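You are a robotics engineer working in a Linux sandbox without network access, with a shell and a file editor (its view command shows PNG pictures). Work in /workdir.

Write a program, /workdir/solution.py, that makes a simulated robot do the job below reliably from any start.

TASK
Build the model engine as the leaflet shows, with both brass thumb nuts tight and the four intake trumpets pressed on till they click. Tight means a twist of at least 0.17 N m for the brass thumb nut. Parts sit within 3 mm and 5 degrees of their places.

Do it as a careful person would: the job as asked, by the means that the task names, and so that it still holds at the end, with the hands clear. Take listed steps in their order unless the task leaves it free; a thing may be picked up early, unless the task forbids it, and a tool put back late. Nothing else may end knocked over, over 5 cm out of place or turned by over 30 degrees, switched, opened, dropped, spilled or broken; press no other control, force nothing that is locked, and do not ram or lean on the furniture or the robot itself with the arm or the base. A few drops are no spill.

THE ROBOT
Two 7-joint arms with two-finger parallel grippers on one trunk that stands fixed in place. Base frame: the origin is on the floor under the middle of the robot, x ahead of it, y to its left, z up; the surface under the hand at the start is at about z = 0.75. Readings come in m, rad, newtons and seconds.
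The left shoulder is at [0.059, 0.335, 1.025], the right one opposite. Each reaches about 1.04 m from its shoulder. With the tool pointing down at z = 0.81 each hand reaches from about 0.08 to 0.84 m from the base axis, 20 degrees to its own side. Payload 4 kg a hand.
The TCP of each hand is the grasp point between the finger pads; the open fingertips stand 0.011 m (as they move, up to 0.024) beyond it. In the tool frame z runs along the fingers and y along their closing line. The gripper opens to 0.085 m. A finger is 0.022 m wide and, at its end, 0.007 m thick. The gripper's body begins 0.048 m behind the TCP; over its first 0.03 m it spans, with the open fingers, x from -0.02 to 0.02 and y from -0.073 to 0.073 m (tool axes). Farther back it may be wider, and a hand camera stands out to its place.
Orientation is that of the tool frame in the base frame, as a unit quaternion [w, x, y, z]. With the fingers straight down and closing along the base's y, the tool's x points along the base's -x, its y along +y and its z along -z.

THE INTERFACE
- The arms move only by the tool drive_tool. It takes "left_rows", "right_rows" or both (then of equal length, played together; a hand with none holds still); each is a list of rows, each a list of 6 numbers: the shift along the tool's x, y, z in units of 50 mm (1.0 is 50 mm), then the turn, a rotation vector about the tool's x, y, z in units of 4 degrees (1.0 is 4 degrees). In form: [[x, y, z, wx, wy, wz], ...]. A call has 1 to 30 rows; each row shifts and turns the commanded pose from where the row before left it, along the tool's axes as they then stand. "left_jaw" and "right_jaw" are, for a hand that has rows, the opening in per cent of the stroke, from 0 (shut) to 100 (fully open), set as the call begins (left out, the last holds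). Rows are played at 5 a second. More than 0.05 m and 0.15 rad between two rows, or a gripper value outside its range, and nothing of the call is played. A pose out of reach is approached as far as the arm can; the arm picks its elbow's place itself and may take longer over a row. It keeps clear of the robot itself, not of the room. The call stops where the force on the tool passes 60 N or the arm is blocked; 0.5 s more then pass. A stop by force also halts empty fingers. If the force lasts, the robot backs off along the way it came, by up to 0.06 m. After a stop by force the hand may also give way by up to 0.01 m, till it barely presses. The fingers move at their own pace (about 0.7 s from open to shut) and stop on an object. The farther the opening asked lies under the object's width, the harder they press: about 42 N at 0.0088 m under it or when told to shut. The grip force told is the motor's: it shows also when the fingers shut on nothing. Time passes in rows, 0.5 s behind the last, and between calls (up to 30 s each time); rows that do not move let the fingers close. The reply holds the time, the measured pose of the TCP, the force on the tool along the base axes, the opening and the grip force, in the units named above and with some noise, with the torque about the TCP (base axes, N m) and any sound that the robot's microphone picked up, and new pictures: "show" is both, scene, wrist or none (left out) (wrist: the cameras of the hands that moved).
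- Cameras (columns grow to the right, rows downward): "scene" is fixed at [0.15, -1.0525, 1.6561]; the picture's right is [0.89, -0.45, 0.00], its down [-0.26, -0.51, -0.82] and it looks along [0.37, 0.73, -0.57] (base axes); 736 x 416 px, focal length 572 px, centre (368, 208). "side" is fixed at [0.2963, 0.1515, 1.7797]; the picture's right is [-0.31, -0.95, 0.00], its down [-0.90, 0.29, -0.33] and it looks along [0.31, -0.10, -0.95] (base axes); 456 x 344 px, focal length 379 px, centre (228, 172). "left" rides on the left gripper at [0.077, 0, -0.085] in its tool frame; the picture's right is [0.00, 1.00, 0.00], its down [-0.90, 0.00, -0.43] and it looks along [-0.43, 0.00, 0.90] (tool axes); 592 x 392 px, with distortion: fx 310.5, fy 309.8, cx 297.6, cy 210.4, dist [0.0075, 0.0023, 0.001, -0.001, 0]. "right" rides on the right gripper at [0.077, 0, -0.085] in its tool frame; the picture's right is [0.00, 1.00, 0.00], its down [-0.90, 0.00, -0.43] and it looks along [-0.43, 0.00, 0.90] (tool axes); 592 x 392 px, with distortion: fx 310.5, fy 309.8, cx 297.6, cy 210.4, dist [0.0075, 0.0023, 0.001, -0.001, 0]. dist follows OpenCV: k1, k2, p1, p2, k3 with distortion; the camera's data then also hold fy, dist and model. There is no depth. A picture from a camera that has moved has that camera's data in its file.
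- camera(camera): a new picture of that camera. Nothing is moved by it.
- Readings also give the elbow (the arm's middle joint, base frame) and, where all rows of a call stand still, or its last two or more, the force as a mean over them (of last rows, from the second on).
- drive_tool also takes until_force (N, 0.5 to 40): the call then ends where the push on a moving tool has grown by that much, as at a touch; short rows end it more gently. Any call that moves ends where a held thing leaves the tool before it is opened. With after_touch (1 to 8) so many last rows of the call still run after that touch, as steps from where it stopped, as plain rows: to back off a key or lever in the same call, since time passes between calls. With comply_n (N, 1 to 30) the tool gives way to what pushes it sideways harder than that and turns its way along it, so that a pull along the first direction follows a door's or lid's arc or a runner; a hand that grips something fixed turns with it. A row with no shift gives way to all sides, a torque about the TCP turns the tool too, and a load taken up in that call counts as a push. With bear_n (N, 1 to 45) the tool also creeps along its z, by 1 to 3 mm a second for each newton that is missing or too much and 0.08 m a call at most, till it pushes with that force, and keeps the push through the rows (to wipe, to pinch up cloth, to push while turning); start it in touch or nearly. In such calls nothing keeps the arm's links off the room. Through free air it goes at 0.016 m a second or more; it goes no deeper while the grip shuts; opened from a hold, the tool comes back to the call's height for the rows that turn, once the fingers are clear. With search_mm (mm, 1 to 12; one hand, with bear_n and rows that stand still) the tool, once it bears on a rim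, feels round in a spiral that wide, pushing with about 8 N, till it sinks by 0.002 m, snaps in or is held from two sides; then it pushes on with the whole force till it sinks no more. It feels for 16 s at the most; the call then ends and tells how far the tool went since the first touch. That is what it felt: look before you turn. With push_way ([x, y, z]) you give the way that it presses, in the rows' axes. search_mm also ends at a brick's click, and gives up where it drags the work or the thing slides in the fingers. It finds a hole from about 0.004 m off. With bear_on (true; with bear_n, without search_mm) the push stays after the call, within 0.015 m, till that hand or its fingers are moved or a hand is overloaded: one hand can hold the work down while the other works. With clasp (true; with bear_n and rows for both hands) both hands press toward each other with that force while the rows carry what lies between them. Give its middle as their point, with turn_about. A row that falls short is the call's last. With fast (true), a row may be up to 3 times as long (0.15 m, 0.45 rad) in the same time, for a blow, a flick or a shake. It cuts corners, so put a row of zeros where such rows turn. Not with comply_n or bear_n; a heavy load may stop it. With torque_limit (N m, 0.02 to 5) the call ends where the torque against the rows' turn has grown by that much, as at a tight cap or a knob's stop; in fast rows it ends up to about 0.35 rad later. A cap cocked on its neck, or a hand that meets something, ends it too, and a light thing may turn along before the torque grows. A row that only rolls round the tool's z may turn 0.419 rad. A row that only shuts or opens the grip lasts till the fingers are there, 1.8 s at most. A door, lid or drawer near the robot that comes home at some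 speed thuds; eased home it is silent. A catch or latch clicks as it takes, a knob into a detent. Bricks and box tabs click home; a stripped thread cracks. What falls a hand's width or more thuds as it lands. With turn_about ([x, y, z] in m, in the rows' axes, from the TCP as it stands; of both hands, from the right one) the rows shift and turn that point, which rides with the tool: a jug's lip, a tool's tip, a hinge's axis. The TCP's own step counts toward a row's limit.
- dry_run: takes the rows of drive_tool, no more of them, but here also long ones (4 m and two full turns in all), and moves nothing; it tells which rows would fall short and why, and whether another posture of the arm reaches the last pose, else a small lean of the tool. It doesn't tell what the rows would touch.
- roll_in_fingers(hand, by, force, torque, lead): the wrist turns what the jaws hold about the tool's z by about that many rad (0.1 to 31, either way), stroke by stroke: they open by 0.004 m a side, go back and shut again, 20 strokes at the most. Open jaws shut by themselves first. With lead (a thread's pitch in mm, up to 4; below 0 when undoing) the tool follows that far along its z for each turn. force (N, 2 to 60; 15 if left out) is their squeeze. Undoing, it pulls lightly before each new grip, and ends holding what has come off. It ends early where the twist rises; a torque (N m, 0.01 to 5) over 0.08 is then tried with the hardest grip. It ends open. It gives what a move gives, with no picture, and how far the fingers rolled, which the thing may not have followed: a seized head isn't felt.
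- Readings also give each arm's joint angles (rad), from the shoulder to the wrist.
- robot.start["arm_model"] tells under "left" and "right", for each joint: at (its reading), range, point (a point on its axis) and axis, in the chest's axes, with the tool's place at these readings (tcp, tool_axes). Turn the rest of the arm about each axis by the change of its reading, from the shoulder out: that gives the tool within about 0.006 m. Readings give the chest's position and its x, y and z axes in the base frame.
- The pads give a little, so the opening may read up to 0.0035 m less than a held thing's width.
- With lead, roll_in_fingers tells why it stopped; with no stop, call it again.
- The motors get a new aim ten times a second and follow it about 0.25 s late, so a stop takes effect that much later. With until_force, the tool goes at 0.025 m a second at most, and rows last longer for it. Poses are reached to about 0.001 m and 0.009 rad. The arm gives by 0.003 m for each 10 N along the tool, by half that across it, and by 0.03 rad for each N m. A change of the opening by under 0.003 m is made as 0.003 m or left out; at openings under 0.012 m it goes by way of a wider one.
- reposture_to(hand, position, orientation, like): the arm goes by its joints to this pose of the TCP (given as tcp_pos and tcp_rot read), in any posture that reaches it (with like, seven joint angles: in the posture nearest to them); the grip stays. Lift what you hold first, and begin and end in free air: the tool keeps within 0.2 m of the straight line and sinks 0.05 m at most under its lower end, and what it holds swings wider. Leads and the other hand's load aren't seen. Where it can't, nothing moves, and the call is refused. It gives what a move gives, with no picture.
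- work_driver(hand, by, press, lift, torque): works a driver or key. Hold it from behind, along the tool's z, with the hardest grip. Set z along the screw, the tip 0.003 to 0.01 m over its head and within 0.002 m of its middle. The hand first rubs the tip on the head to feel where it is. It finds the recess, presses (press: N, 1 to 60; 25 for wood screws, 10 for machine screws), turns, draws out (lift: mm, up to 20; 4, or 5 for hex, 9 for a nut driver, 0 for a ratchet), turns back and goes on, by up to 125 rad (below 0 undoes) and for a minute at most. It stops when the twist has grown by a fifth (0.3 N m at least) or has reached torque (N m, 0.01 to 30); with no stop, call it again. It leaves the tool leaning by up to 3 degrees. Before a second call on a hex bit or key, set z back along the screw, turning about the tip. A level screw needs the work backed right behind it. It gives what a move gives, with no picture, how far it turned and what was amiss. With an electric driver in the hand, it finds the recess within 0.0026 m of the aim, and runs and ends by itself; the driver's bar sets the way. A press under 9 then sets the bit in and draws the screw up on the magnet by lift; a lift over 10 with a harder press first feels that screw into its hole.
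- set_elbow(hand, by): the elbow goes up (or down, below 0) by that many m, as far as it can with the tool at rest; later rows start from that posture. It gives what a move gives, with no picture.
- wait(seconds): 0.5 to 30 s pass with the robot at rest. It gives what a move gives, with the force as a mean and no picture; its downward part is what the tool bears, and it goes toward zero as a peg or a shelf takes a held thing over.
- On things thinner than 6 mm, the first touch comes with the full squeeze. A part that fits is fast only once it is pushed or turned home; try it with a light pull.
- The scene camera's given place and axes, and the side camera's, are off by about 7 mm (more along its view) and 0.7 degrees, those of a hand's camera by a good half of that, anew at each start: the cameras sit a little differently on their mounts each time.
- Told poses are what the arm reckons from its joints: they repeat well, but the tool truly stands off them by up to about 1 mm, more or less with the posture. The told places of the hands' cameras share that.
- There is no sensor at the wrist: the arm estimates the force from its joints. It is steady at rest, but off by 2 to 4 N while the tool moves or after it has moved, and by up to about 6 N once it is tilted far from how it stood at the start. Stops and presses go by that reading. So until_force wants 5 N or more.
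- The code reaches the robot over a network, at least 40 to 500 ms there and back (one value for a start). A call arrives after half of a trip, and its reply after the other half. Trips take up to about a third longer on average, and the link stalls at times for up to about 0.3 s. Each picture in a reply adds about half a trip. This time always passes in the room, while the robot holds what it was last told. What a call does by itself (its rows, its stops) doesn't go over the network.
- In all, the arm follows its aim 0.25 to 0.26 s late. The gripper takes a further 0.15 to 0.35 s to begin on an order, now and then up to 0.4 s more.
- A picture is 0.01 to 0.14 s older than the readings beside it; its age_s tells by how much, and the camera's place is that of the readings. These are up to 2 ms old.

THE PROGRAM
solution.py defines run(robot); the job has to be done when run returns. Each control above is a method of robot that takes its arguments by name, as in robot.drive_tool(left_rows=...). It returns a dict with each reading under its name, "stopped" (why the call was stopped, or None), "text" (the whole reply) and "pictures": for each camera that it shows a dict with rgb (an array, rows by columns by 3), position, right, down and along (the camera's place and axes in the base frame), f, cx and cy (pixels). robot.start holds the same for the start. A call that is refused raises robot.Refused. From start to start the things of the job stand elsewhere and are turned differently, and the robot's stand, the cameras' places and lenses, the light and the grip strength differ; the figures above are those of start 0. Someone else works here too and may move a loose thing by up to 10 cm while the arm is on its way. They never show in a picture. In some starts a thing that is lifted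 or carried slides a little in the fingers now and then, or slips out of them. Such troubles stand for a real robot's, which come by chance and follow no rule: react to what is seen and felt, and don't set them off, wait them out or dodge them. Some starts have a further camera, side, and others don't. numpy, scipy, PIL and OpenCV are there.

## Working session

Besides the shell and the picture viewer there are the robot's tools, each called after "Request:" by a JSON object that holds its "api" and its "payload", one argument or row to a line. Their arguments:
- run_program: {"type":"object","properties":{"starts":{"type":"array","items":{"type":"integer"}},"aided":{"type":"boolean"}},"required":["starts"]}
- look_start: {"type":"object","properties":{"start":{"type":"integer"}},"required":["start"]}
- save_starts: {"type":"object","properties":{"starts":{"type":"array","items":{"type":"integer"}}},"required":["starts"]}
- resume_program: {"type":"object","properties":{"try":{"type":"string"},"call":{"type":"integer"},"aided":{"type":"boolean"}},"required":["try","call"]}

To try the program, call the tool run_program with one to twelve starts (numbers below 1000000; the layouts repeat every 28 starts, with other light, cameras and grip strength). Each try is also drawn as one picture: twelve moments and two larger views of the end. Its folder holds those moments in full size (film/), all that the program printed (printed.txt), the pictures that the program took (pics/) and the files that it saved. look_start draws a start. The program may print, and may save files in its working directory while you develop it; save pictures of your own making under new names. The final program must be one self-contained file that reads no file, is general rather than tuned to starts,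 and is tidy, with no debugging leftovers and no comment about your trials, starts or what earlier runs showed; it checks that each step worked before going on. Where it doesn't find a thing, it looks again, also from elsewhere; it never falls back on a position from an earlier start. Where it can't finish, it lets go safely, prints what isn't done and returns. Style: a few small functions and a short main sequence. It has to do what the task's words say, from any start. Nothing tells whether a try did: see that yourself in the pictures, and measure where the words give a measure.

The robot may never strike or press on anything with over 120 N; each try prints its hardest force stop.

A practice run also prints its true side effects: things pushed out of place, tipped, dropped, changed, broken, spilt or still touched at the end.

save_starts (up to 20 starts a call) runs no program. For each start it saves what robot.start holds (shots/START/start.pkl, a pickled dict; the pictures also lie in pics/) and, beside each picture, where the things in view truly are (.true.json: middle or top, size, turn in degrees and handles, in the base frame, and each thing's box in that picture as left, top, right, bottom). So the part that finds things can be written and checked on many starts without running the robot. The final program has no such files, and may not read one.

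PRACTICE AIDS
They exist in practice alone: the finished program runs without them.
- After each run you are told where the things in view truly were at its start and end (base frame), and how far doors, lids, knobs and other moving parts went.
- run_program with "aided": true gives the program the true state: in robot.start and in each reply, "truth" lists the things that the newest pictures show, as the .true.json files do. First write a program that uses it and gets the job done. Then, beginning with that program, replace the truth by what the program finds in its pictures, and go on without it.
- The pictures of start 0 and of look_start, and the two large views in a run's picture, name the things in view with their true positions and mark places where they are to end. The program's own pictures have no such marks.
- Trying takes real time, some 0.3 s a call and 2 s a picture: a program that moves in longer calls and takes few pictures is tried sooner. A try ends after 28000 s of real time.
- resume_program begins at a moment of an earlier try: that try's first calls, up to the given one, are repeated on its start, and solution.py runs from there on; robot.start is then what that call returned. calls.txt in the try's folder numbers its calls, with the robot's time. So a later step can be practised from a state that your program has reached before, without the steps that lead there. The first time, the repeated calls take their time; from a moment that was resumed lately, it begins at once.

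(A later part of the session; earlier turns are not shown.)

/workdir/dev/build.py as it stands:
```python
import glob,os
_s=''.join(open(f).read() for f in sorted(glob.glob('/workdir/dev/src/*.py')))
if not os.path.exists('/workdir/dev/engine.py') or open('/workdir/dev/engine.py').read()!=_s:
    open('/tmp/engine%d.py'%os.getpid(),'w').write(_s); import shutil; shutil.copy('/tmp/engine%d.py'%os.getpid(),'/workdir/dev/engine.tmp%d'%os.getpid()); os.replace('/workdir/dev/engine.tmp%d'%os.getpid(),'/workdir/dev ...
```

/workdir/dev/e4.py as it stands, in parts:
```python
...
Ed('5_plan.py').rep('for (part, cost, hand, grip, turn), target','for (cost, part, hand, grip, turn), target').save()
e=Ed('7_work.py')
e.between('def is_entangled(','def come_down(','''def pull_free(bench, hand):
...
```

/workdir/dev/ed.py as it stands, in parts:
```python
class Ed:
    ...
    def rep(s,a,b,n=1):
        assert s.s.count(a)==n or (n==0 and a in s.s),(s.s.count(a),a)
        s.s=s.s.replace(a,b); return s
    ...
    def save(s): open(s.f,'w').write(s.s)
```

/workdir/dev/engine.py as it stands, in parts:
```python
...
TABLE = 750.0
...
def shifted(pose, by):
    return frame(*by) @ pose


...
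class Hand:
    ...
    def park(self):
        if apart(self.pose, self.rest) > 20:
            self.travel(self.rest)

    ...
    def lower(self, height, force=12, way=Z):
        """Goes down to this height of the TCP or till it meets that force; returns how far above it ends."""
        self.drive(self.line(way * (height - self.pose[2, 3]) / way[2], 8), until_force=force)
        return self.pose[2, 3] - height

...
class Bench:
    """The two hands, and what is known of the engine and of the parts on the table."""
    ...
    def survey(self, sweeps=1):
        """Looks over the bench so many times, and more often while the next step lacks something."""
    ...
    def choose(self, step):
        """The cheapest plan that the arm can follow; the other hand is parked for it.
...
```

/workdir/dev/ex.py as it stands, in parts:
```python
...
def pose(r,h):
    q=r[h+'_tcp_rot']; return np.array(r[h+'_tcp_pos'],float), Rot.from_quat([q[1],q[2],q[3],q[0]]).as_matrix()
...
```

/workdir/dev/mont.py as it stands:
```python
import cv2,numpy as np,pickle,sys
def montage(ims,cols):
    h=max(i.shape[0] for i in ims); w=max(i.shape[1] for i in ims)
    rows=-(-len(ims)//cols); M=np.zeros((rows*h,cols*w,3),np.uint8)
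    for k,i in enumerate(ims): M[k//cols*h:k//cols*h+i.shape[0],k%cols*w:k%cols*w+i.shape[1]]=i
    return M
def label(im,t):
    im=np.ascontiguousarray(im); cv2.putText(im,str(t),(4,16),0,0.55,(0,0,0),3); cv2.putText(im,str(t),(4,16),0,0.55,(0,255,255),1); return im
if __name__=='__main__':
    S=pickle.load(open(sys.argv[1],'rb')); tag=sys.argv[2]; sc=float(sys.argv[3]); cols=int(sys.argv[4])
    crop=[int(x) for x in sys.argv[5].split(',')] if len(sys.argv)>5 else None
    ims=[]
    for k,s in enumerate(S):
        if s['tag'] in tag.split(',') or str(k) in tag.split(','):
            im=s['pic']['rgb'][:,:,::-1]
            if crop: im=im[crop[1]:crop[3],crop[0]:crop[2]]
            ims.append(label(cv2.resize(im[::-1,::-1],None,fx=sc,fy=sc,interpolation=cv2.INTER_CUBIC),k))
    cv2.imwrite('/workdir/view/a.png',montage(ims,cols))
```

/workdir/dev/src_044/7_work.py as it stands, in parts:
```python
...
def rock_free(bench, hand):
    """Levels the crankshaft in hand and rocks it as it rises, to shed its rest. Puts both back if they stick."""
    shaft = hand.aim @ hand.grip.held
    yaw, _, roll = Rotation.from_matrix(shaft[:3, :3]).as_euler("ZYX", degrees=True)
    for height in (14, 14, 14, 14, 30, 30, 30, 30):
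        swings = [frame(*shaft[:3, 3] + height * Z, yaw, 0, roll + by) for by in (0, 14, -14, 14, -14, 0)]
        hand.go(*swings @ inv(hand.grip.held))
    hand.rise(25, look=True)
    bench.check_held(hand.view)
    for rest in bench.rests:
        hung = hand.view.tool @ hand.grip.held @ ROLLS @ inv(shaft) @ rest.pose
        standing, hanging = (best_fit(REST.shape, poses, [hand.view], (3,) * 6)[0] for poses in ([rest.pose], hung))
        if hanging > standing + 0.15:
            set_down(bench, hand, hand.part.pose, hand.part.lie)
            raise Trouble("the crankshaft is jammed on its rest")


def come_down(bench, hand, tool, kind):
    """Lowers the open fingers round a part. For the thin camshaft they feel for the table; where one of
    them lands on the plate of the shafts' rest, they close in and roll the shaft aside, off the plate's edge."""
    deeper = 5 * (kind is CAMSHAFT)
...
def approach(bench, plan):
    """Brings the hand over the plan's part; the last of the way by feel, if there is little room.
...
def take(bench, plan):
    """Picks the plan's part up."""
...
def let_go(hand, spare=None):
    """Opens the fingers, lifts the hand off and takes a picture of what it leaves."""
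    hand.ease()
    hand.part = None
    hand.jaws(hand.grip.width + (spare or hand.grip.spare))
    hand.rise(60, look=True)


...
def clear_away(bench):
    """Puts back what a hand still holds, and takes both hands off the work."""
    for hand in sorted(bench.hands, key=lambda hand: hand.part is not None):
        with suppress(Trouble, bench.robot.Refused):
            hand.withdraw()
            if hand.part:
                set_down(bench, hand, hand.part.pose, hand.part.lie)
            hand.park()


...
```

View /workdir/view/b.png

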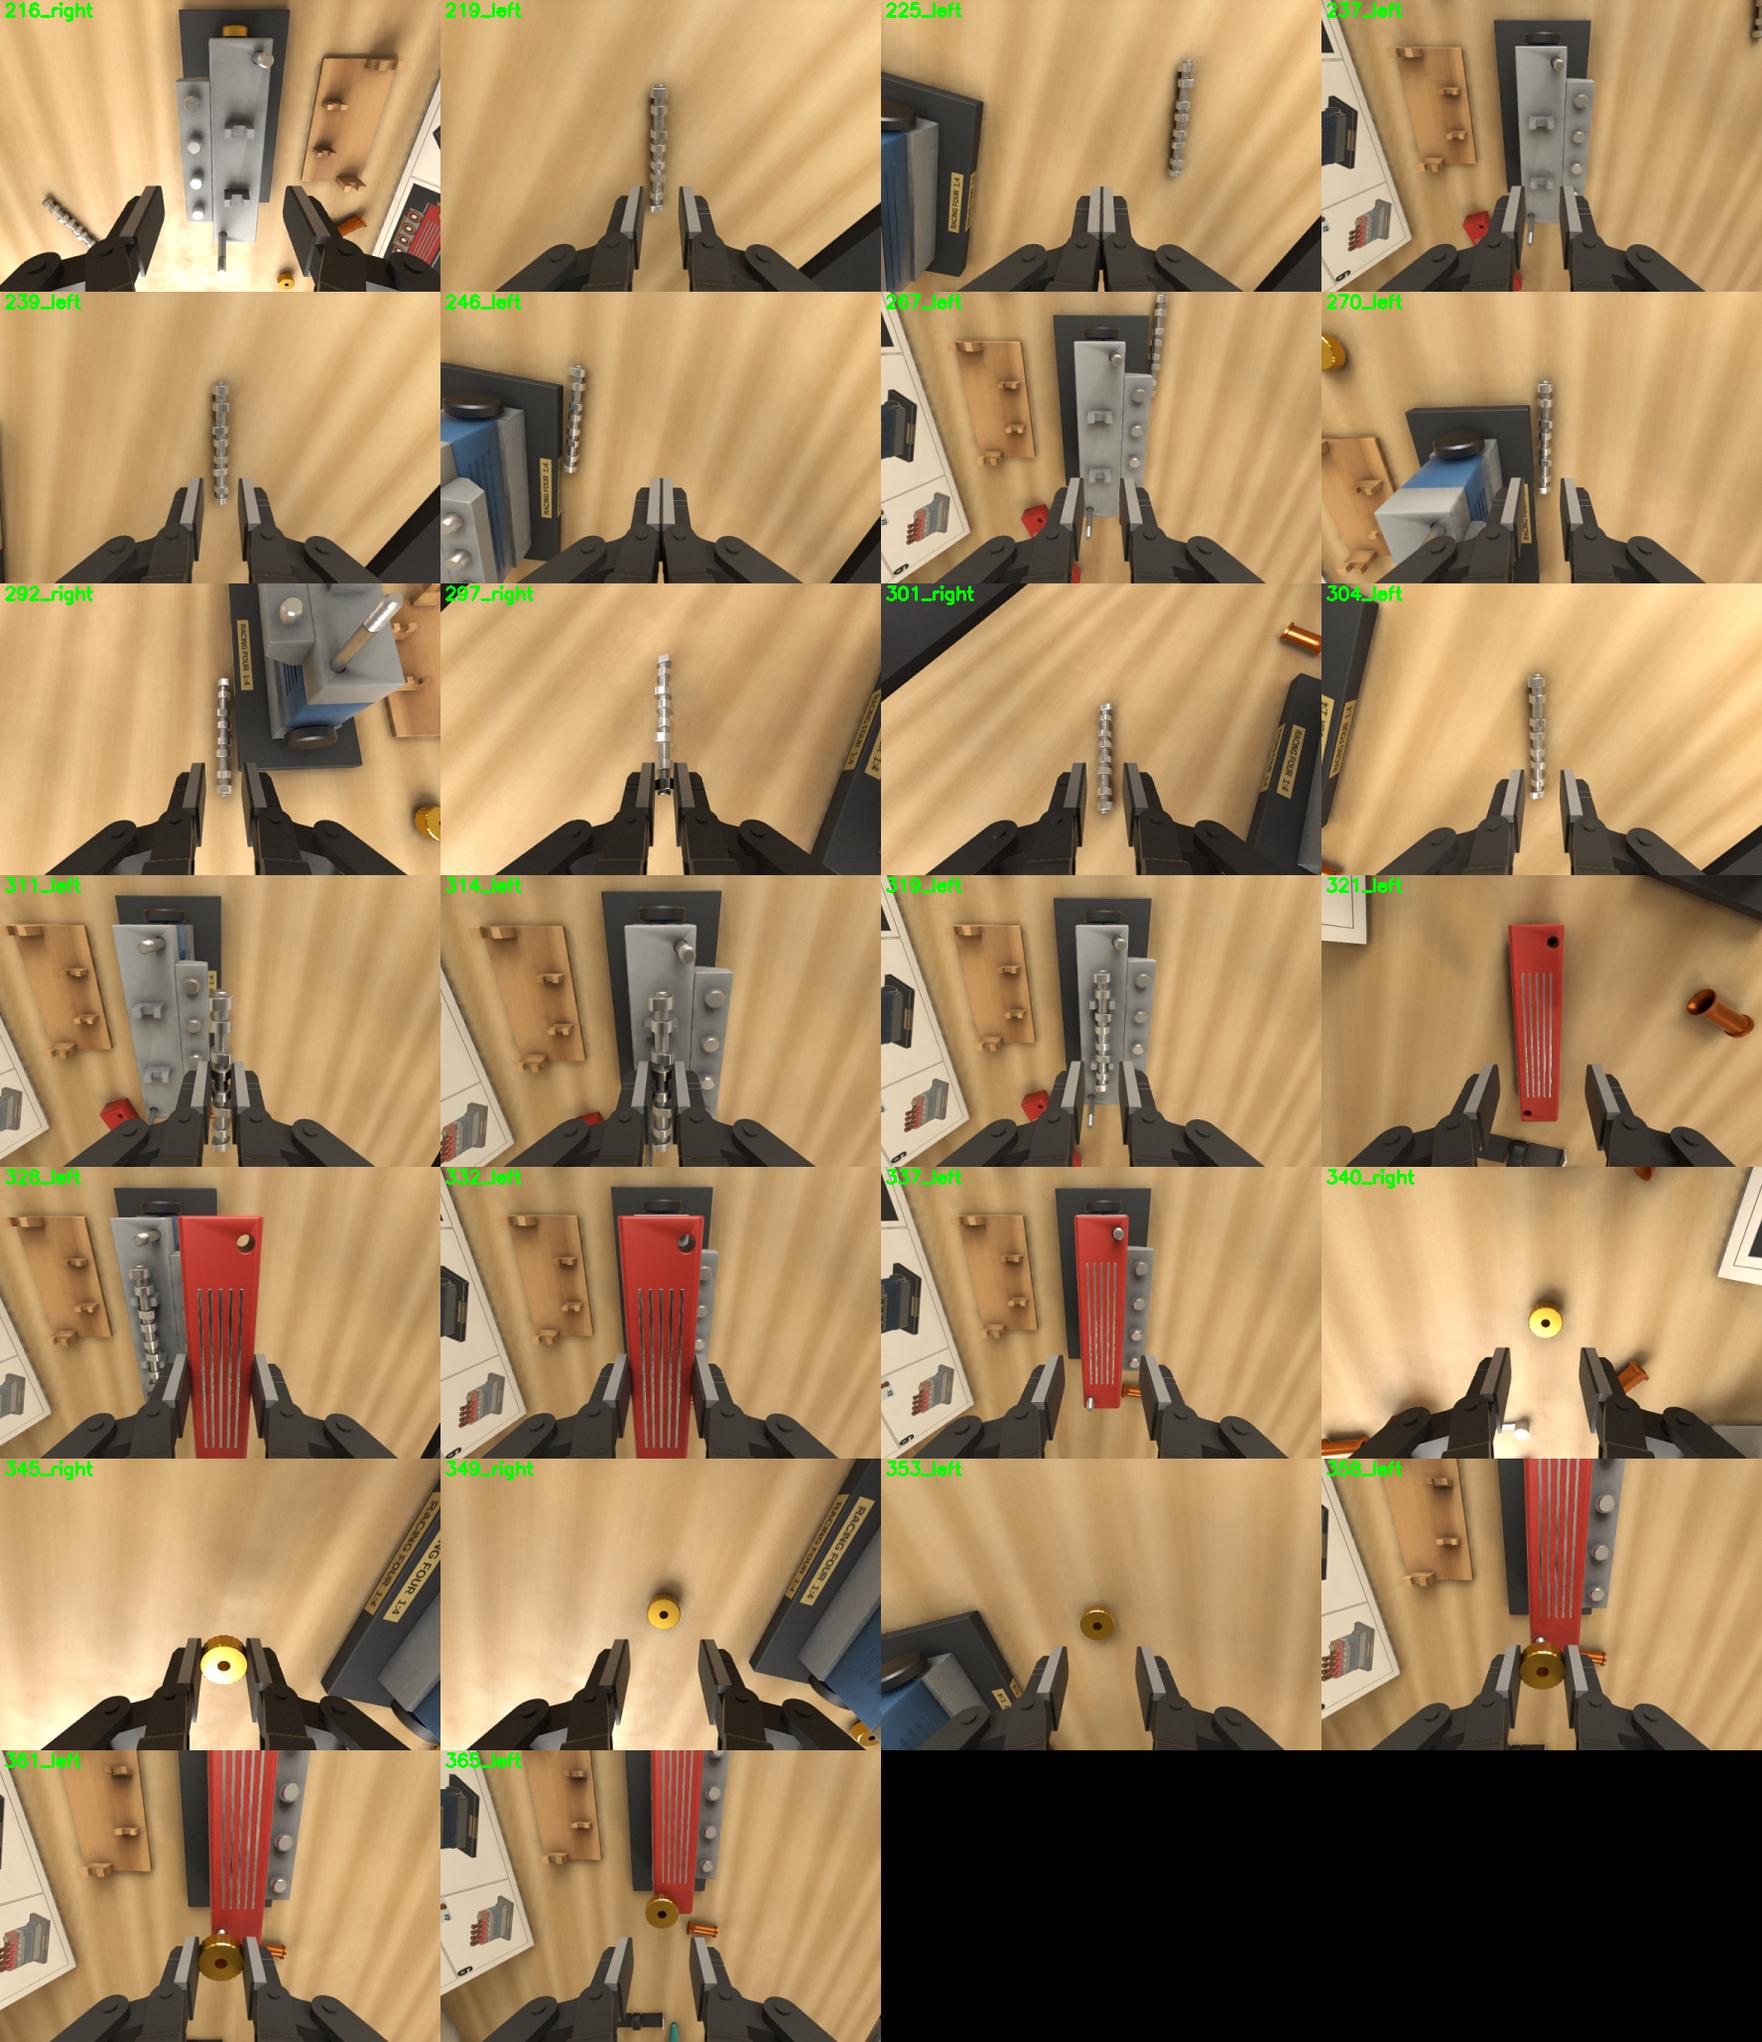

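```bash
cd /workdir/dev; for r in 026 027 028 029; do echo == $r; cat ../runs/${r}_start50/log.txt 2>/dev/null | cut -c1-200 | head -70; cat ../runs/${r}_start50/printed.txt | cut -c1-200| head -40; done; cat wedge.py | head -60; cat flip.py | head -50
```

```text
== 026
  16   64    TEXT: None | right hand out of reach, approached as far as the arm can: row 4 (row 4: joint 4 at its end (1 is at the shoulder); short by 0.002 m and 0.087 rad)
  16   64 2 25 None [-1.3 -1.9 -1.7 -5.8 -0.4 -1.3] [1.5 0.4 2.2] [-17.0 -10.0 3.0] 24.0 [13.5 84.4 -45.0 1.2 33.2 101.3 73.9]
  17   67 2 -25 None [1.1 -0.6 -0.6 0.4 0.8 0.8] [1.6 1.0 3.1] [18.0 2.0 -1.0] 23.7 [18.8 49.0 -0.5 95.1 59.7 0.1 14.4]
  19   72    TEXT: None | right hand out of reach, approached as far as the arm can: row 4 (row 4: joint 4 at its end (1 is at the shoulder); short by 0.002 m and 0.105 rad)
  19   72 2 25 None [0.5 -1.5 -0.4 -5.5 0.5 -1.1] [1.5 -0.8 3.2] [-9.0 -1.0 -4.0] 23.7 [13.0 84.2 -42.5 2.4 29.8 100.7 73.3]
  20   75 2 -25 None [0.6 -0.5 -1.1 0.1 0.5 0.3] [0.7 1.2 4.6] [18.0 6.0 -1.0] 24.0 [20.0 48.9 1.0 95.4 54.4 -0.4 19.3]
  22   80    TEXT: None | right hand out of reach, approached as far as the arm can: row 4 (row 4: joint 4 at its end (1 is at the shoulder); short by 0.002 m and 0.105 rad)
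  22   80 5 25 None [-1.0 -3.5 4.5 -5.3 -0.2 -0.5] [0.8 0.6 0.0] [1.0 15.0 16.0] 23.7 [12.7 82.9 -28.6 5.2 16.3 99.6 72.7]
  23   84 5 -25 None [-1.3 0.8 0.3 0.1 0.7 0.3] [-1.6 -1.1 1.7] [14.0 -16.0 -2.0] 23.7 [18.9 48.8 -0.2 95.1 30.6 0.1 44.0]
  25   88    TEXT: None | right hand out of reach, approached as far as the arm can: row 4 (row 4: joint 4 at its end (1 is at the shoulder); short by 0.003 m and 0.105 rad)
  25   88 5 25 None [-0.6 -1.5 0.5 -5.7 0.6 -1.4] [-0.2 0.2 -0.6] [7.0 -16.0 -5.0] 23.1 [13.2 83.4 -15.0 2.3 2.5 101.1 74.3]
  26   91 5 -25 None [-0.3 0.4 -0.5 0.1 -0.1 0.2] [-0.1 -0.4 1.8] [3.0 0.0 -11.0] 23.7 [20.7 48.7 1.5 94.9 13.0 0.7 60.3]
  28   96    TEXT: None | right hand out of reach, approached as far as the arm can: row 4 (row 4: joint 4 at its end (1 is at the shoulder); short by 0.003 m and 0.105 rad)
  28   96 9 25 None [0.0 -2.7 0.4 -5.5 0.2 -0.6] [1.2 -0.4 -1.3] [19.0 5.0 8.0] 23.7 [13.3 82.6 -12.8 3.3 0.5 101.1 73.5]
  29  100 9 -25 None [0.2 -0.6 -0.1 -0.1 -0.1 -0.3] [-0.6 -0.5 -0.3] [-6.0 -9.0 2.0] 23.7 [20.9 48.3 1.8 95.2 9.1 0.6 64.5]
  31  104    TEXT: None | right hand out of reach, approached as far as the arm can: row 4 (row 4: joint 4 at its end (1 is at the shoulder); short by 0.003 m and 0.105 rad)
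  31  104 9 25 None [-0.9 -1.5 0.4 -5.8 -0.1 -1.0] [0.6 -0.1 0.3] [3.0 4.0 6.0] 23.1 [13.4 82.9 -14.3 2.5 2.3 101.4 73.9]
  32  107 9 -25 None [0.1 -0.5 -0.6 0.3 0.1 -0.1] [-1.0 0.5 0.9] [-27.0 -16.0 4.0] 23.1 [20.4 48.2 1.2 95.1 2.9 1.0 70.9]
  34  112    TEXT: None | right hand out of reach, approached as far as the arm can: row 4 (row 4: joint 4 at its end (1 is at the shoulder); short by 0.003 m and 0.105 rad)
  34  112 14 25 None [-0.0 -3.3 3.8 -5.3 0.2 -0.9] [0.6 -0.9 -1.4] [25.0 1.0 -6.0] 23.7 [13.6 83.3 -9.7 1.1 -2.6 102.8 73.7]
  35  115 14 -25 None [-0.3 0.2 -0.0 -0.2 0.3 0.0] [-0.7 -0.3 -1.7] [13.0 -6.0 -9.0] 23.7 [20.0 47.7 0.9 95.2 5.3 0.9 68.7]
  37  119 30 14 None [-0.1 -0.0 0.6 -0.2 -0.1 -0.1] [0.6 0.9 -3.2] [2.0 11.0 8.0] 23.7 [11.7 69.0 -11.3 30.4 0.1 82.4 74.0]
  38  121 30 -14 None [0.8 0.3 -0.2 0.2 0.1 -0.1] [-0.9 0.6 -2.0] [2.0 -6.0 -11.0] 23.7 [14.1 48.4 -6.5 81.7 3.9 24.8 72.1]
== 027
  10   42 PLAN crankshaft l cost 37 from [716.1 -129.4 27.2] tilt 28 -> stage0 [380.0 40.0] tilt 18 22.6s J56 [23.3 73.2]
  12   53   spot 56/56/23/23/20/20/31/31 m 68 [2.1 0.3 -0.0 -0.0 -0.0 -0.2]
  18   67   lower left 2.0  F [-0.5 -1.8 5.2] 
  20   70 PRINT 0 [ 0.1  0.3 -2.4] [1.4, 0.6, -2.7] [-0.34, -0.3, -0.12] [-10.3, -6.3, 27.2]
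  21   72 PRINT 1 [ 0.0  0.4 -5.2] [2.6, -0.5, -5.7] [-0.36, -0.32, 0.04] [-9.7, -5.8, 27.0]
  22   73 PRINT 2 [ 0.1  0.6 -7.6] [3.2, -1.6, -9.1] [-0.21, -0.48, 0.3] [-9.3, -6.1, 26.9]
  23   75 PRINT 3 [-0.1  0.7 -9.9] [3.4, -1.4, -9.8] [0.04, -0.4, 0.33] [-9.5, -5.9, 27.0]
  24   76 PRINT 4 [ -1.1   0.8 -10.9] [3.9, -2.5, -11.1] [-0.03, -0.21, 0.37] [-9.7, -5.5, 27.4]
  25   77 PRINT 5 [ -1.5   0.6 -11.8] [3.0, -2.3, -10.9] [0.14, -0.22, 0.24] [-9.9, -5.7, 27.6]
  26   79 PRINT 6 [ -1.7   0.6 -12.4] [1.5, -2.4, -11.8] [0.3, -0.51, 0.33] [-9.2, -4.5, 28.1]
  27   80 PRINT 7 [ -2.0   0.1 -14.0] [2.1, -3.2, -11.1] [0.11, -0.28, 0.29] [-7.8, -3.6, 28.3]
  31   89   took w 23.7
== 028
  10   20 PLAN crankshaft r cost 10 from [716.1 -129.4 27.2] tilt 14 -> seat tilt 10 0.4s J56 [47.2 88.2]
  11   25   spot 45/45/19/19/19/19/5/5 m 33 [-0.4 -0.2 0.0 -0.0 -0.0 -0.1]
  15   32   lower left 14.9 [63.5 113.6 27.9] F [0.2 0.1 1.9] STOP
  23   44   took w 24.0
grip x [23.9 -0.1 18.9  1.0]
askew -11.374324496354745 pivot [65.0  7.8 29.3]
start [-1.1 -1.0 -0.4  0.7 -0.4  0.2] [1.3, 1.0, 1.4] [-0.04, 0.18, 0.08] 24.0 None
low [-0.0  0.0  0.0  0.0 -0.0  0.0] [0.2, 0.1, 1.9] [-0.03, 0.19, -0.06] 24.0 stopped in row 2 (right hand): the force on the tool changed by as much as was asked; the commanded pose now lies on the r
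press [ 1.5  1.7 -5.4 -0.4 -0.1  0.1] [-2.6, -1.0, 8.6] [-0.14, 0.15, -0.06] 24.0 None
0 [ 2.0  1.5 -5.3 -0.5  0.1 -0.4] [-3.3, -0.1, 8.1] [0.06, -0.11, 0.2] 24.0 None
1 [ 2.5  2.0 -5.1 -0.3  0.3 -0.6] [-3.9, -1.3, 7.2] [0.28, -0.08, 0.17] 24.0 None
2 [ 2.4  2.1 -5.1 -0.4  0.5 -0.7] [-2.2, -0.2, 8.4] [-0.14, -0.05, 0.09] 24.0 None
3 [ 2.4  1.7 -5.0 -0.1  0.4 -0.8] [-4.3, -0.1, 8.3] [-0.04, -0.14, 0.2] 24.0 None
up [-0.4  0.9  0.7 -0.1  0.3 -0.0] [-0.1, -0.1, -1.8] [0.0, 0.08, -0.01] 24.0 None
== 029
  21   44 PLAN crankshaft r cost 10 from [720.4 -128.8 27.7] tilt 14 -> seat tilt 10 0.5s J56 [33.9 74.5]
  22   48   spot 28/28/16/16/16/16/4/4 m 33 [-0.5 -0.7 0.2 0.0 0.0 1.2]
  41   78   took w 23.7
3.698748418595552 2
crank in rest [  23.4   -3.9   26.5   -2.5   -0.3 -168.5]
down [-1.2 -1.3  1.0  0.1 -0.3 -0.0] [0.7, -0.1, -0.9] [0.06, 0.01, -0.03] 85.2 None
squeeze [ 0.9 -0.6 -2.8  0.2 -0.1  0.3] [1.5, 1.1, 4.2] [0.06, 0.19, -0.12] 59.7 None
squeeze [ 0.7 -0.5 -2.6  0.2 -0.1  0.2] [1.6, 1.1, 4.1] [0.06, 0.15, -0.09] 58.8 None
crank in rest [  23.6    0.4   27.6   -0.3   -0.0 -171.7]
askew -9.854246861308667 pivot [65.0  7.8 29.3]
up [-0.7 -1.6  1.4  0.5  0.0  0.4] [0.2, 0.2, -2.6] [0.01, 0.05, -0.11] 24.0 None
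press [  4.3   4.6 -16.9  -0.9   0.4   0.2] [-4.6, -1.3, 20.5] [0.07, -0.09, 0.17] 23.7 None
4 [  4.9   3.4 -15.6  -0.4   0.4  -0.7] [-5.1, -0.5, 18.9] [-0.06, -0.31, 0.37] 23.7 None
4 [  5.0   3.8 -15.0  -0.7   0.5  -0.6] [-4.3, -0.3, 19.5] [0.03, -0.09, 0.35] 23.7 None
-4 [  4.5   7.7 -13.8  -1.3   0.6   0.7] [2.1, 1.2, 16.5] [0.1, -0.11, -0.29] 23.7 None
-4 [  3.1   8.0 -14.2  -1.3   0.6   0.9] [3.1, 1.8, 16.4] [-0.01, -0.07, -0.41] 23.7 None
-4 [  3.3   8.1 -14.2  -1.5   0.4   0.8] [4.8, 0.9, 16.0] [0.26, -0.18, -0.35] 23.7 None
-4 [  2.9   8.1 -14.3  -1.2   0.3   0.8] [3.3, 1.4, 18.1] [0.26, -0.18, -0.46] 23.7 None
4 [  3.4   3.9 -14.5  -0.5   0.1  -0.7] [-2.1, -1.2, 19.5] [0.04, -0.04, 0.43] 23.7 None
4 [  4.3   3.6 -14.1  -0.3   0.3  -0.8] [-4.6, -0.3, 17.0] [-0.03, -0.12, 0.34] 23.7 None
up [-0.9 -1.5  1.1  0.4 -0.1 -0.0] [-0.1, 1.0, -3.2] [-0.05, 0.0, -0.08] 23.7 None
import sys,cv2,numpy as np,glob
from rec import *
from mont import montage,label
C=read(sorted(glob.glob('/workdir/runs/*'))[-1]); ims=[]
for n,k,kw,r in C[1:]:
    r=unpack(r)
    for h,p in r['pictures'].items():
        if h=='right': ims.append(label(np.ascontiguousarray(p['rgb'][::-1,::-1,::-1][180:,180:500]),str(n)))
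cv2.imwrite('/workdir/view/a.png',montage(ims,5))
"""aided harness: puts a part into a fallen lie with the planner, then lets the program right it"""
import os
from log import *
def run_flips(robot,scenarios,claim):
    E=load(); G=watch(E,robot); b=E.Bench(G.R); b.survey(); k=1
    if b.may_snag(b.parts(E.CRANKSHAFT)[0]): k=0
    while k:
        try: os.makedirs('/workdir/dev/cache/%s_%d'%(claim,k)); break
        except FileExistsError: k+=1
    G.say('SCENARIO',k,scenarios[k%len(scenarios)])
    seen={}; hook=G.R.hook
    def hook2(kk,kw,r):
        hook(kk,kw,r)
        for t in r.get('truth') or []: seen[t['name'],tuple(np.round(t['centre'],2))]=t
    G.R.hook=hook2
    def truth(K):
        for t in seen.values():
            if K.name in t['name']: G.say('   TRUE',np.round(np.array(t['centre'])*1000),t['yaw'],t['tilt'])
    plans,choose,locate=E.Bench.plans,E.Bench.choose,E.Bench.locate
    class Done(Exception): pass
    for name,how in scenarios[k%len(scenarios)]:
        K=getattr(E,name); step=next(s for s in b.todo if s.kind is K); b.todo.remove(step); b.todo.insert(0,step)
        try:
            if name=='CRANKSHAFT':
                goal=b.engine.pose@E.frame(*how); goals=goal@K.twins; cloud=b.cloud()[:1]
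                T=[E.Target(goals,lambda h,g:E.effort(h,goals@np.linalg.inv(g.held),g.opening,cloud),K.lies[1])]
                E.Bench.plans=lambda b,parts,*a:E.transfers(b.takes(parts),T)
                sd=E.set_down
                def drop(b,h,goal,lie):
                    h.carry(E.shifted(goal,100*E.Z)@np.linalg.inv(h.grip.held),b.engine.pose); h.lower((goal@np.linalg.inv(h.grip.held))[2,3],6); b.loose.append(h.part); h.part.lie=lie; h.part.pose=goal; E.let_go(h,5)
                E.set_down=drop; hops=1
            else:
                T=[E.Target(np.eye(4)[None],lambda h,g:(0,0))]; b.todo.insert(0,step); chain=[]
                for i in how[::-1]: T=b.stagings(K,K.lies[i],T); chain.insert(0,T)
                b.todo.pop(0); hops=len(how)
            part=None
            for hop in range(hops):
                if name!='CRANKSHAFT':
                    T=chain[hop]; E.Bench.plans=lambda b,parts,*a:E.transfers(b.takes([part] if part else parts),T)
                for _ in range(3):
                    old={id(p):p.lie for p in b.loose}; before=list(b.loose); E.advance(b,step)
                    if b.loose[-1] is not before[-1] or b.loose[-1].lie is not old[id(b.loose[-1])]: break
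                part=b.loose[-1]
        except E.Trouble as e: G.say('SETUP FAILED',e)
        if name=='CRANKSHAFT': E.set_down=sd
        E.Bench.plans=plans; G.say('SET UP',name); b.is_known=False; seen.clear(); b.botched.clear()
        at=part.pose[:3,3].copy() if part else np.zeros(3); S=types.SimpleNamespace(part=None)
        def locate2(b,v):
            locate(b,v)
            for p in b.loose:
```

```bash
cd /workdir/dev; python - <<'E'
from ed import Ed
e=Ed('7_work.py')
e.rep('''    """Puts back what a hand still holds, and takes both hands off the work."""
''','''    """Puts back what a hand still holds, or else down on what is under it, and takes both hands off the work."""
''')
e.rep('''                set_down(bench, hand, hand.part.pose, hand.part.lie)
            hand.park()
''','''                set_down(bench, hand, hand.part.pose, hand.part.lie)
        with suppress(Trouble, bench.robot.Refused):
            if hand.part:
                hand.lower(TABLE + 12, 6)
                let_go(hand)
            hand.park()
''')
e.save()
E
python build.py; cat stub.py; cat > ../solution.py <<'E'
import sys
sys.path.insert(0,'/workdir/dev')
import engine as E
def run(robot):
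    b=E.Bench(robot); b.survey(); step=b.todo[0]; b.may_snag=lambda p:False
    plan=b.choose(step); print(E.approach(b,plan)); E.take(b,plan); h=plan.hand
    h.part.pose=E.shifted(h.part.pose,-16*E.Z)
    sd=E.set_down
    def set_down(*a):
        try: sd(*a)
        except E.Trouble as t: print('set_down:',t); raise
    E.set_down=set_down
    E.clear_away(b); print([x.part for x in b.hands],[x.pose[:3,3].round() for x in b.hands])
E
```

```text
import sys; sys.path.insert(0,'/workdir/dev')
from log import *
def run(robot):
    E=load(); G=watch(E,robot); E.run(G.R)
```

Request:
{"api": "run_program", "payload": {
  "starts": [50],
  "aided": true
}}

```text
start 50: the program ran to its end; ended at 74 s after 24 calls; force stops 0; side effects: none; picture: runs/047_start50/film.png
truly, at the start (base frame, m): engine crankcase middle [0.6, -0.07, 0.82], turned -88.0 degrees; crankshaft middle [0.716, -0.128, 0.777], turned 91.0 degrees; cylinder block middle [0.459, 0.172, 0.77], turned 151.0 degrees; cylinder liner middle [0.774, 0.261, 0.764], turned -149.0 degrees; cylinder liner middle [0.578, 0.08, 0.764], turned 150.0 degrees; cylinder liner middle [0.642, 0.185, 0.764], turned -140.0 degrees; cylinder liner middle [0.671, 0.236, 0.764], turned -75.0 degrees; cylinder head middle [0.568, -0.317, 0.767], turned -104.0 degrees; camshaft middle [0.655, 0.093, 0.757], turned 142.0 degrees; cam cover middle [0.448, -0.041, 0.762], turned -98.0 degrees; brass thumb nut middle [0.703, -0.444, 0.757], turned -74.0 degrees; brass thumb nut middle [0.702, -0.295, 0.757], turned 74.0 degrees; intake trumpet middle [0.495, -0.185, 0.76], turned 66.0 degrees; intake trumpet middle [0.811, -0.37, 0.76], turned 148.0 degrees; intake trumpet middle [0.696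, -0.347, 0.76], turned -133.0 degrees; intake trumpet middle [0.757, -0.335, 0.76], turned -44.0 degrees
truly, at the end (base frame, m): engine crankcase middle [0.6, -0.07, 0.82], turned -88.0 degrees; crankshaft middle [0.716, -0.128, 0.779], turned 91.0 degrees; cylinder block middle [0.459, 0.172, 0.77], turned 151.0 degrees; cylinder liner middle [0.774, 0.261, 0.764], turned -149.0 degrees; cylinder liner middle [0.578, 0.08, 0.764], turned 150.0 degrees; cylinder liner middle [0.642, 0.185, 0.764], turned -140.0 degrees; cylinder liner middle [0.671, 0.236, 0.764], turned -75.0 degrees; cylinder head middle [0.568, -0.317, 0.767], turned -104.0 degrees; camshaft middle [0.655, 0.093, 0.757], turned 142.0 degrees; cam cover middle [0.448, -0.041, 0.762], turned -98.0 degrees; brass thumb nut middle [0.703, -0.444, 0.757], turned -74.0 degrees; brass thumb nut middle [0.702, -0.295, 0.757], turned 74.0 degrees; intake trumpet middle [0.495, -0.185, 0.76], turned 66.0 degrees; intake trumpet middle [0.811, -0.37, 0.76], turned 148.0 degrees; intake trumpet middle [0.696, -0.347, 0.76], turned -133.0 degrees; intake trumpet middle [0.757, -0.335, 0.76], turned -44.0 degrees
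True
set_down: the crankshaft met something as it was put down
[None, None] [array([ 391.,  530., 1031.]), array([ 389., -530., 1030.])]
```

```bash
cd /workdir/dev; python build.py; cp engine.py ../solution.py; cp -r src src_048; diff -r src src_044; grep -n "import" ../solution.py
```

```text
diff -r src/7_work.py src_044/7_work.py
268c268
<     """Puts back what a hand still holds, or else down on what is under it, and takes both hands off the work."""
---
>     """Puts back what a hand still holds, and takes both hands off the work."""
274,277d273
<         with suppress(Trouble, bench.robot.Refused):
<             if hand.part:
<                 hand.lower(TABLE + 12, 6)
<                 let_go(hand)
6:import re
7:from collections import Counter
8:from contextlib import suppress
9:from dataclasses import dataclass, field, replace
10:from functools import cached_property, lru_cache
11:from itertools import product, takewhile
13:import cv2
14:import numpy as np
15:from numpy.linalg import inv, norm
16:from scipy.ndimage import maximum_filter1d
17:from scipy.spatial import KDTree
18:from scipy.spatial.transform import Rotation
```

Request:
{"api": "run_program", "payload": {
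  "starts": [204948,802974,448831,818015,722354,876219]
}}

```text
start 204948: the program ran to its end; ended at 1093 s after 414 calls; force stops 0; side effects: none; picture: runs/048_start204948/film.png
truly, at the start (base frame, m): engine crankcase middle [0.601, 0.037, 0.82], turned -94.0 degrees; crankshaft middle [0.726, 0.043, 0.775], turned -91.0 degrees; cylinder block middle [0.457, 0.218, 0.77], turned -71.0 degrees; cylinder liner middle [0.567, 0.192, 0.764], turned 2.0 degrees; cylinder liner middle [0.66, 0.293, 0.764], turned 18.0 degrees; cylinder liner middle [0.787, 0.234, 0.764], turned -33.0 degrees; cylinder liner middle [0.485, 0.095, 0.764], turned -88.0 degrees; cylinder head middle [0.368, -0.154, 0.767], turned 8.0 degrees; camshaft middle [0.671, -0.128, 0.757], turned -26.0 degrees; cam cover middle [0.72, 0.23, 0.762], turned -90.0 degrees; brass thumb nut middle [0.579, -0.298, 0.757], turned 11.0 degrees; brass thumb nut middle [0.723, -0.313, 0.757], turned 75.0 degrees; intake trumpet middle [0.68, -0.236, 0.76], turned 72.0 degrees; intake trumpet middle [0.417, -0.046, 0.76], turned -174.0 degrees; intake trumpet middle [0.5, -0.096, 0.76], turned 41.0 degrees; intake trumpet middle [0.468, 0.043, 0.76], turned 130.0 degrees
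truly, at the end (base frame, m): engine crankcase middle [0.601, 0.037, 0.82], turned -94.0 degrees; crankshaft middle [0.601, 0.038, 0.789], turned -94.0 degrees; cylinder block middle [0.601, 0.037, 0.814], turned -94.0 degrees; cylinder liner middle [0.601, 0.051, 0.82], turned -20.0 degrees; cylinder liner middle [0.6, 0.023, 0.82], turned -19.0 degrees; cylinder liner middle [0.598, -0.005, 0.82], turned -68.0 degrees; cylinder liner middle [0.603, 0.079, 0.82], turned -105.0 degrees; cylinder head middle [0.59, 0.038, 0.85], turned -94.0 degrees; camshaft middle [0.601, 0.037, 0.864], turned -94.0 degrees; cam cover middle [0.601, 0.036, 0.866], turned -94.0 degrees; brass thumb nut middle [0.616, 0.104, 0.885], turned 33.0 degrees; brass thumb nut middle [0.587, -0.03, 0.885], turned 81.0 degrees; intake trumpet middle [0.569, -0.003, 0.875], turned 41.0 degrees; intake trumpet middle [0.575, 0.081, 0.875], turned -154.0 degrees; intake trumpet middle [0.573, 0.053, 0.875], turned 44.0 degrees; intake trumpet middle [0.571, 0.025, 0.875], turned 147.0 degrees
The engine is built.

start 802974: the program ran to its end; ended at 1065 s after 417 calls; force stops 0; side effects: none; picture: runs/048_start802974/film.png
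truly, at the start (base frame, m): engine crankcase middle [0.606, 0.005, 0.82], turned -83.0 degrees; crankshaft middle [0.742, 0.038, 0.775], turned -86.0 degrees; cylinder block middle [0.583, 0.213, 0.77], turned -88.0 degrees; cylinder liner middle [0.431, 0.183, 0.764], turned 157.0 degrees; cylinder liner middle [0.64, 0.317, 0.764], turned -67.0 degrees; cylinder liner middle [0.43, 0.241, 0.764], turned -44.0 degrees; cylinder liner middle [0.421, 0.049, 0.764], turned -114.0 degrees; cylinder head middle [0.42, -0.189, 0.767], turned -165.0 degrees; camshaft middle [0.496, 0.073, 0.757], turned -111.0 degrees; cam cover middle [0.716, 0.269, 0.762], turned -111.0 degrees; brass thumb nut middle [0.459, -0.029, 0.757], turned 4.0 degrees; brass thumb nut middle [0.591, -0.168, 0.757], turned -174.0 degrees; intake trumpet middle [0.773, -0.285, 0.76], turned -75.0 degrees; intake trumpet middle [0.644, -0.195, 0.76], turned -83.0 degrees; intake trumpet middle [0.742, -0.13, 0.76], turned -162.0 degrees; intake trumpet middle [0.497, -0.094, 0.76], turned 72.0 degrees
truly, at the end (base frame, m): engine crankcase middle [0.606, 0.006, 0.82], turned -83.0 degrees; crankshaft middle [0.606, 0.006, 0.789], turned -83.0 degrees; cylinder block middle [0.606, 0.006, 0.814], turned -83.0 degrees; cylinder liner middle [0.604, 0.019, 0.82], turned 170.0 degrees; cylinder liner middle [0.612, -0.036, 0.82], turned -98.0 degrees; cylinder head middle [0.596, 0.004, 0.85], turned -83.0 degrees; camshaft middle [0.606, 0.005, 0.864], turned -83.0 degrees; cam cover middle [0.606, 0.006, 0.866], turned -83.0 degrees; brass thumb nut middle [0.607, 0.074, 0.885], turned -22.0 degrees; brass thumb nut middle [0.604, -0.063, 0.885], turned 149.0 degrees; intake trumpet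 middle [0.583, -0.04, 0.875], turned 52.0 degrees; intake trumpet middle [0.572, 0.044, 0.875], turned -26.0 degrees; intake trumpet middle [0.576, 0.016, 0.875], turned 157.0 degrees; intake trumpet middle [0.579, -0.012, 0.875], turned 35.0 degrees; racing seat middle [0.52, 0.48, 0.766], turned -90.0 degrees; radio plate middle [0.555, -0.565, 0.795], turned -90.0 degrees
The engine is built.

start 448831: the program ran to its end; ended at 1145 s after 448 calls; force stops 0; side effects: none; picture: runs/048_start448831/film.png
truly, at the start (base frame, m): engine crankcase middle [0.595, 0.02, 0.82], turned -90.0 degrees; crankshaft middle [0.744, 0.04, 0.775], turned -90.0 degrees; cylinder block middle [0.569, 0.266, 0.77], turned -91.0 degrees; cylinder liner middle [0.639, 0.198, 0.764], turned 133.0 degrees; cylinder liner middle [0.377, 0.208, 0.764], turned 99.0 degrees; cylinder liner middle [0.481, 0.019, 0.764], turned -20.0 degrees; cylinder liner middle [0.447, 0.229, 0.764], turned -12.0 degrees; cylinder head middle [0.545, -0.196, 0.767], turned 107.0 degrees; camshaft middle [0.707, 0.04, 0.769], turned -90.0 degrees; cam cover middle [0.691, 0.303, 0.762], turned 20.0 degrees; brass thumb nut middle [0.681, -0.169, 0.757], turned -82.0 degrees; brass thumb nut middle [0.707, -0.12, 0.757], turned 23.0 degrees; intake trumpet middle [0.703, -0.216, 0.76], turned 90.0 degrees; intake trumpet middle [0.421, -0.005, 0.76], turned 49.0 degrees; intake trumpet middle [0.688, -0.071, 0.76], turned 98.0 degrees; intake trumpet middle [0.77, -0.23, 0.76], turned 155.0 degrees
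truly, at the end (base frame, m): engine crankcase middle [0.595, 0.02, 0.82], turned -90.0 degrees; crankshaft middle [0.595, 0.02, 0.789], turned -90.0 degrees; cylinder block middle [0.595, 0.021, 0.814], turned -90.0 degrees; cylinder liner middle [0.595, -0.021, 0.82], turned 107.0 degrees; cylinder liner middle [0.595, 0.063, 0.82], turned 77.0 degrees; cylinder liner middle [0.595, 0.007, 0.82], turned -13.0 degrees; cylinder liner middle [0.595, 0.035, 0.82], turned -23.0 degrees; cylinder head middle [0.585, 0.02, 0.85], turned -90.0 degrees; camshaft middle [0.595, 0.021, 0.864], turned -90.0 degrees; cam cover middle [0.595, 0.02, 0.866], turned 90.0 degrees; brass thumb nut middle [0.605, 0.088, 0.885], turned -70.0 degrees; brass thumb nut middle [0.585, -0.048, 0.885], turned 7.0 degrees; intake trumpet middle [0.566, 0.034, 0.875], turned 47.0 degrees; intake trumpet middle [0.566, 0.062, 0.875], turned 31.0 degrees; intake trumpet middle [0.566, -0.022, 0.875], turned 44.0 degrees; intake trumpet middle [0.566, 0.006, 0.875], turned 29.0 degrees
The engine is built.

start 818015: the program ran to its end; ended at 1097 s after 408 calls; force stops 0; side effects: none; picture: runs/048_start818015/film.png
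truly, at the start (base frame, m): engine crankcase middle [0.482, 0.158, 0.82], turned 170.0 degrees; crankshaft middle [0.761, -0.029, 0.764], turned 79.0 degrees; cylinder block middle [0.441, 0.273, 0.77], turned 175.0 degrees; cylinder liner middle [0.645, 0.222, 0.764], turned -62.0 degrees; cylinder liner middle [0.525, 0.011, 0.764], turned -1.0 degrees; cylinder liner middle [0.85, 0.372, 0.764], turned -58.0 degrees; cylinder liner middle [0.747, 0.148, 0.764], turned -109.0 degrees; cylinder head middle [0.497, -0.224, 0.767], turned -174.0 degrees; camshaft middle [0.693, 0.046, 0.769], turned -94.0 degrees; cam cover middle [0.72, 0.28, 0.762], turned -90.0 degrees; brass thumb nut middle [0.532, -0.127, 0.757], turned -115.0 degrees; brass thumb nut middle [0.589, -0.148, 0.757], turned -167.0 degrees; intake trumpet middle [0.743, -0.155, 0.76], turned 85.0 degrees; intake trumpet middle [0.602, -0.055, 0.76], turned 150.0 degrees; intake trumpet middle [0.646, -0.171, 0.76], turned -140.0 degrees; intake trumpet middle [0.885, -0.196, 0.76], turned -165.0 degrees
truly, at the end (base frame, m): engine crankcase middle [0.482, 0.158, 0.82], turned 170.0 degrees; crankshaft middle [0.482, 0.158, 0.789], turned 170.0 degrees; cylinder block middle [0.481, 0.158, 0.814], turned 170.0 degrees; cylinder liner middle [0.495, 0.156, 0.82], turned -13.0 degrees; cylinder liner middle [0.522, 0.151, 0.82], turned 78.0 degrees; cylinder liner middle [0.44, 0.165, 0.82], turned 123.0 degrees; cylinder liner middle [0.467, 0.16, 0.82], turned -111.0 degrees; cylinder head middle [0.483, 0.168, 0.85], turned 170.0 degrees; camshaft middle [0.481, 0.157, 0.864], turned -10.0 degrees; cam cover middle [0.481, 0.158, 0.866], turned -10.0 degrees; brass thumb nut middle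 [0.547, 0.136, 0.885], turned -114.0 degrees; brass thumb nut middle [0.416, 0.179, 0.885], turned -175.0 degrees; intake trumpet middle [0.472, 0.189, 0.875], turned -54.0 degrees; intake trumpet middle [0.5, 0.184, 0.875], turned -117.0 degrees; intake trumpet middle [0.527, 0.179, 0.875], turned -129.0 degrees; intake trumpet middle [0.445, 0.193, 0.875], turned -176.0 degrees
The engine is built.

start 722354: the program ran to its end; ended at 1256 s after 470 calls; force stops 0; side effects: none; picture: runs/048_start722354/film.png
truly, at the start (base frame, m): engine crankcase middle [0.614, 0.03, 0.82], turned -88.0 degrees; crankshaft middle [0.737, 0.02, 0.775], turned -90.0 degrees; cylinder block middle [0.594, 0.256, 0.77], turned -95.0 degrees; cylinder liner middle [0.656, 0.267, 0.764], turned -104.0 degrees; cylinder liner middle [0.485, 0.068, 0.764], turned -70.0 degrees; cylinder liner middle [0.681, -0.125, 0.764], turned 109.0 degrees; cylinder liner middle [0.387, 0.225, 0.764], turned -60.0 degrees; cylinder head middle [0.488, -0.223, 0.767], turned -5.0 degrees; camshaft middle [0.777, -0.235, 0.757], turned -11.0 degrees; cam cover middle [0.725, 0.225, 0.762], turned -83.0 degrees; brass thumb nut middle [0.442, -0.056, 0.757], turned 40.0 degrees; brass thumb nut middle [0.636, -0.3, 0.757], turned -116.0 degrees; intake trumpet middle [0.627, -0.201, 0.76], turned 123.0 degrees; intake trumpet middle [0.598, -0.137, 0.76], turned -112.0 degrees; intake trumpet middle [0.709, -0.179, 0.76], turned 8.0 degrees; intake trumpet middle [0.715, -0.293, 0.76], turned -62.0 degrees
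truly, at the end (base frame, m): engine crankcase middle [0.614, 0.03, 0.82], turned -88.0 degrees; crankshaft middle [0.614, 0.028, 0.789], turned -89.0 degrees; cylinder block middle [0.615, 0.03, 0.814], turned -88.0 degrees; cylinder liner middle [0.616, -0.012, 0.82], turned 77.0 degrees; cylinder liner middle [0.614, 0.043, 0.82], turned -76.0 degrees; cylinder liner middle [0.615, 0.016, 0.82], turned 131.0 degrees; cylinder liner middle [0.613, 0.072, 0.82], turned -73.0 degrees; cylinder head middle [0.604, 0.029, 0.85], turned -88.0 degrees; camshaft middle [0.615, 0.029, 0.864], turned 92.0 degrees; cam cover middle [0.615, 0.03, 0.866], turned -88.0 degrees; brass thumb nut middle [0.622, 0.098, 0.885], turned 38.0 degrees; brass thumb nut middle [0.606, -0.039, 0.885], turned -131.0 degrees; intake trumpet middle [0.586, 0.015, 0.875], turned -129.0 degrees; intake trumpet middle [0.585, 0.043, 0.875], turned -15.0 degrees; intake trumpet middle [0.584, 0.071, 0.875], turned 32.0 degrees; intake trumpet middle [0.587, -0.013, 0.875], turned 45.0 degrees
Trouble: the cylinder block slipped out of the fingers
Trouble: the cylinder liner slipped out of the fingers
The engine is built.

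start 876219: the program ran to its end; ended at 1196 s after 397 calls; force stops 0; side effects: none; picture: runs/048_start876219/film.png
truly, at the start (base frame, m): engine crankcase middle [0.492, 0.024, 0.82], turned 1.0 degrees; crankshaft middle [0.702, -0.015, 0.775], turned -101.0 degrees; cylinder block middle [0.42, 0.245, 0.77], turned 44.0 degrees; cylinder liner middle [0.818, 0.304, 0.764], turned -115.0 degrees; cylinder liner middle [0.541, 0.188, 0.764], turned -100.0 degrees; cylinder liner middle [0.547, -0.079, 0.764], turned -164.0 degrees; cylinder liner middle [0.658, 0.127, 0.764], turned 5.0 degrees; cylinder head middle [0.631, -0.201, 0.767], turned -37.0 degrees; camshaft middle [0.651, 0.204, 0.757], turned 74.0 degrees; cam cover middle [0.72, 0.23, 0.762], turned -90.0 degrees; brass thumb nut middle [0.757, -0.234, 0.757], turned 146.0 degrees; brass thumb nut middle [0.412, -0.069, 0.757], turned 29.0 degrees; intake trumpet middle [0.579, 0.127, 0.76], turned -100.0 degrees; intake trumpet middle [0.506, -0.153, 0.76], turned 99.0 degrees; intake trumpet middle [0.415, -0.214, 0.76], turned 100.0 degrees; intake trumpet middle [0.449, -0.318, 0.76], turned 48.0 degrees
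truly, at the end (base frame, m): engine crankcase middle [0.492, 0.025, 0.82], turned 1.0 degrees; crankshaft middle [0.492, 0.024, 0.789], turned 1.0 degrees; cylinder block middle [0.492, 0.025, 0.814], turned 1.0 degrees; cylinder liner middle [0.534, 0.026, 0.82], turned -106.0 degrees; cylinder liner middle [0.45, 0.024, 0.82], turned -165.0 degrees; cylinder liner middle [0.478, 0.025, 0.82], turned -106.0 degrees; cylinder liner middle [0.506, 0.025, 0.82], turned -78.0 degrees; cylinder head middle [0.492, 0.014, 0.85], turned 1.0 degrees; camshaft middle [0.492, 0.025, 0.864], turned 1.0 degrees; cam cover middle [0.492, 0.025, 0.866], turned -179.0 degrees; brass thumb nut middle [0.56, 0.015, 0.885], turned 154.0 degrees; brass thumb nut middle [0.424, 0.034, 0.885], turned 14.0 degrees; intake trumpet middle [0.478, -0.004, 0.875], turned -43.0 degrees; intake trumpet middle [0.506, -0.004, 0.875], turned -40.0 degrees; intake trumpet middle [0.45, -0.005, 0.875], turned -126.0 degrees; intake trumpet middle [0.534, -0.004, 0.875], turned -75.0 degrees
The engine is built.
```

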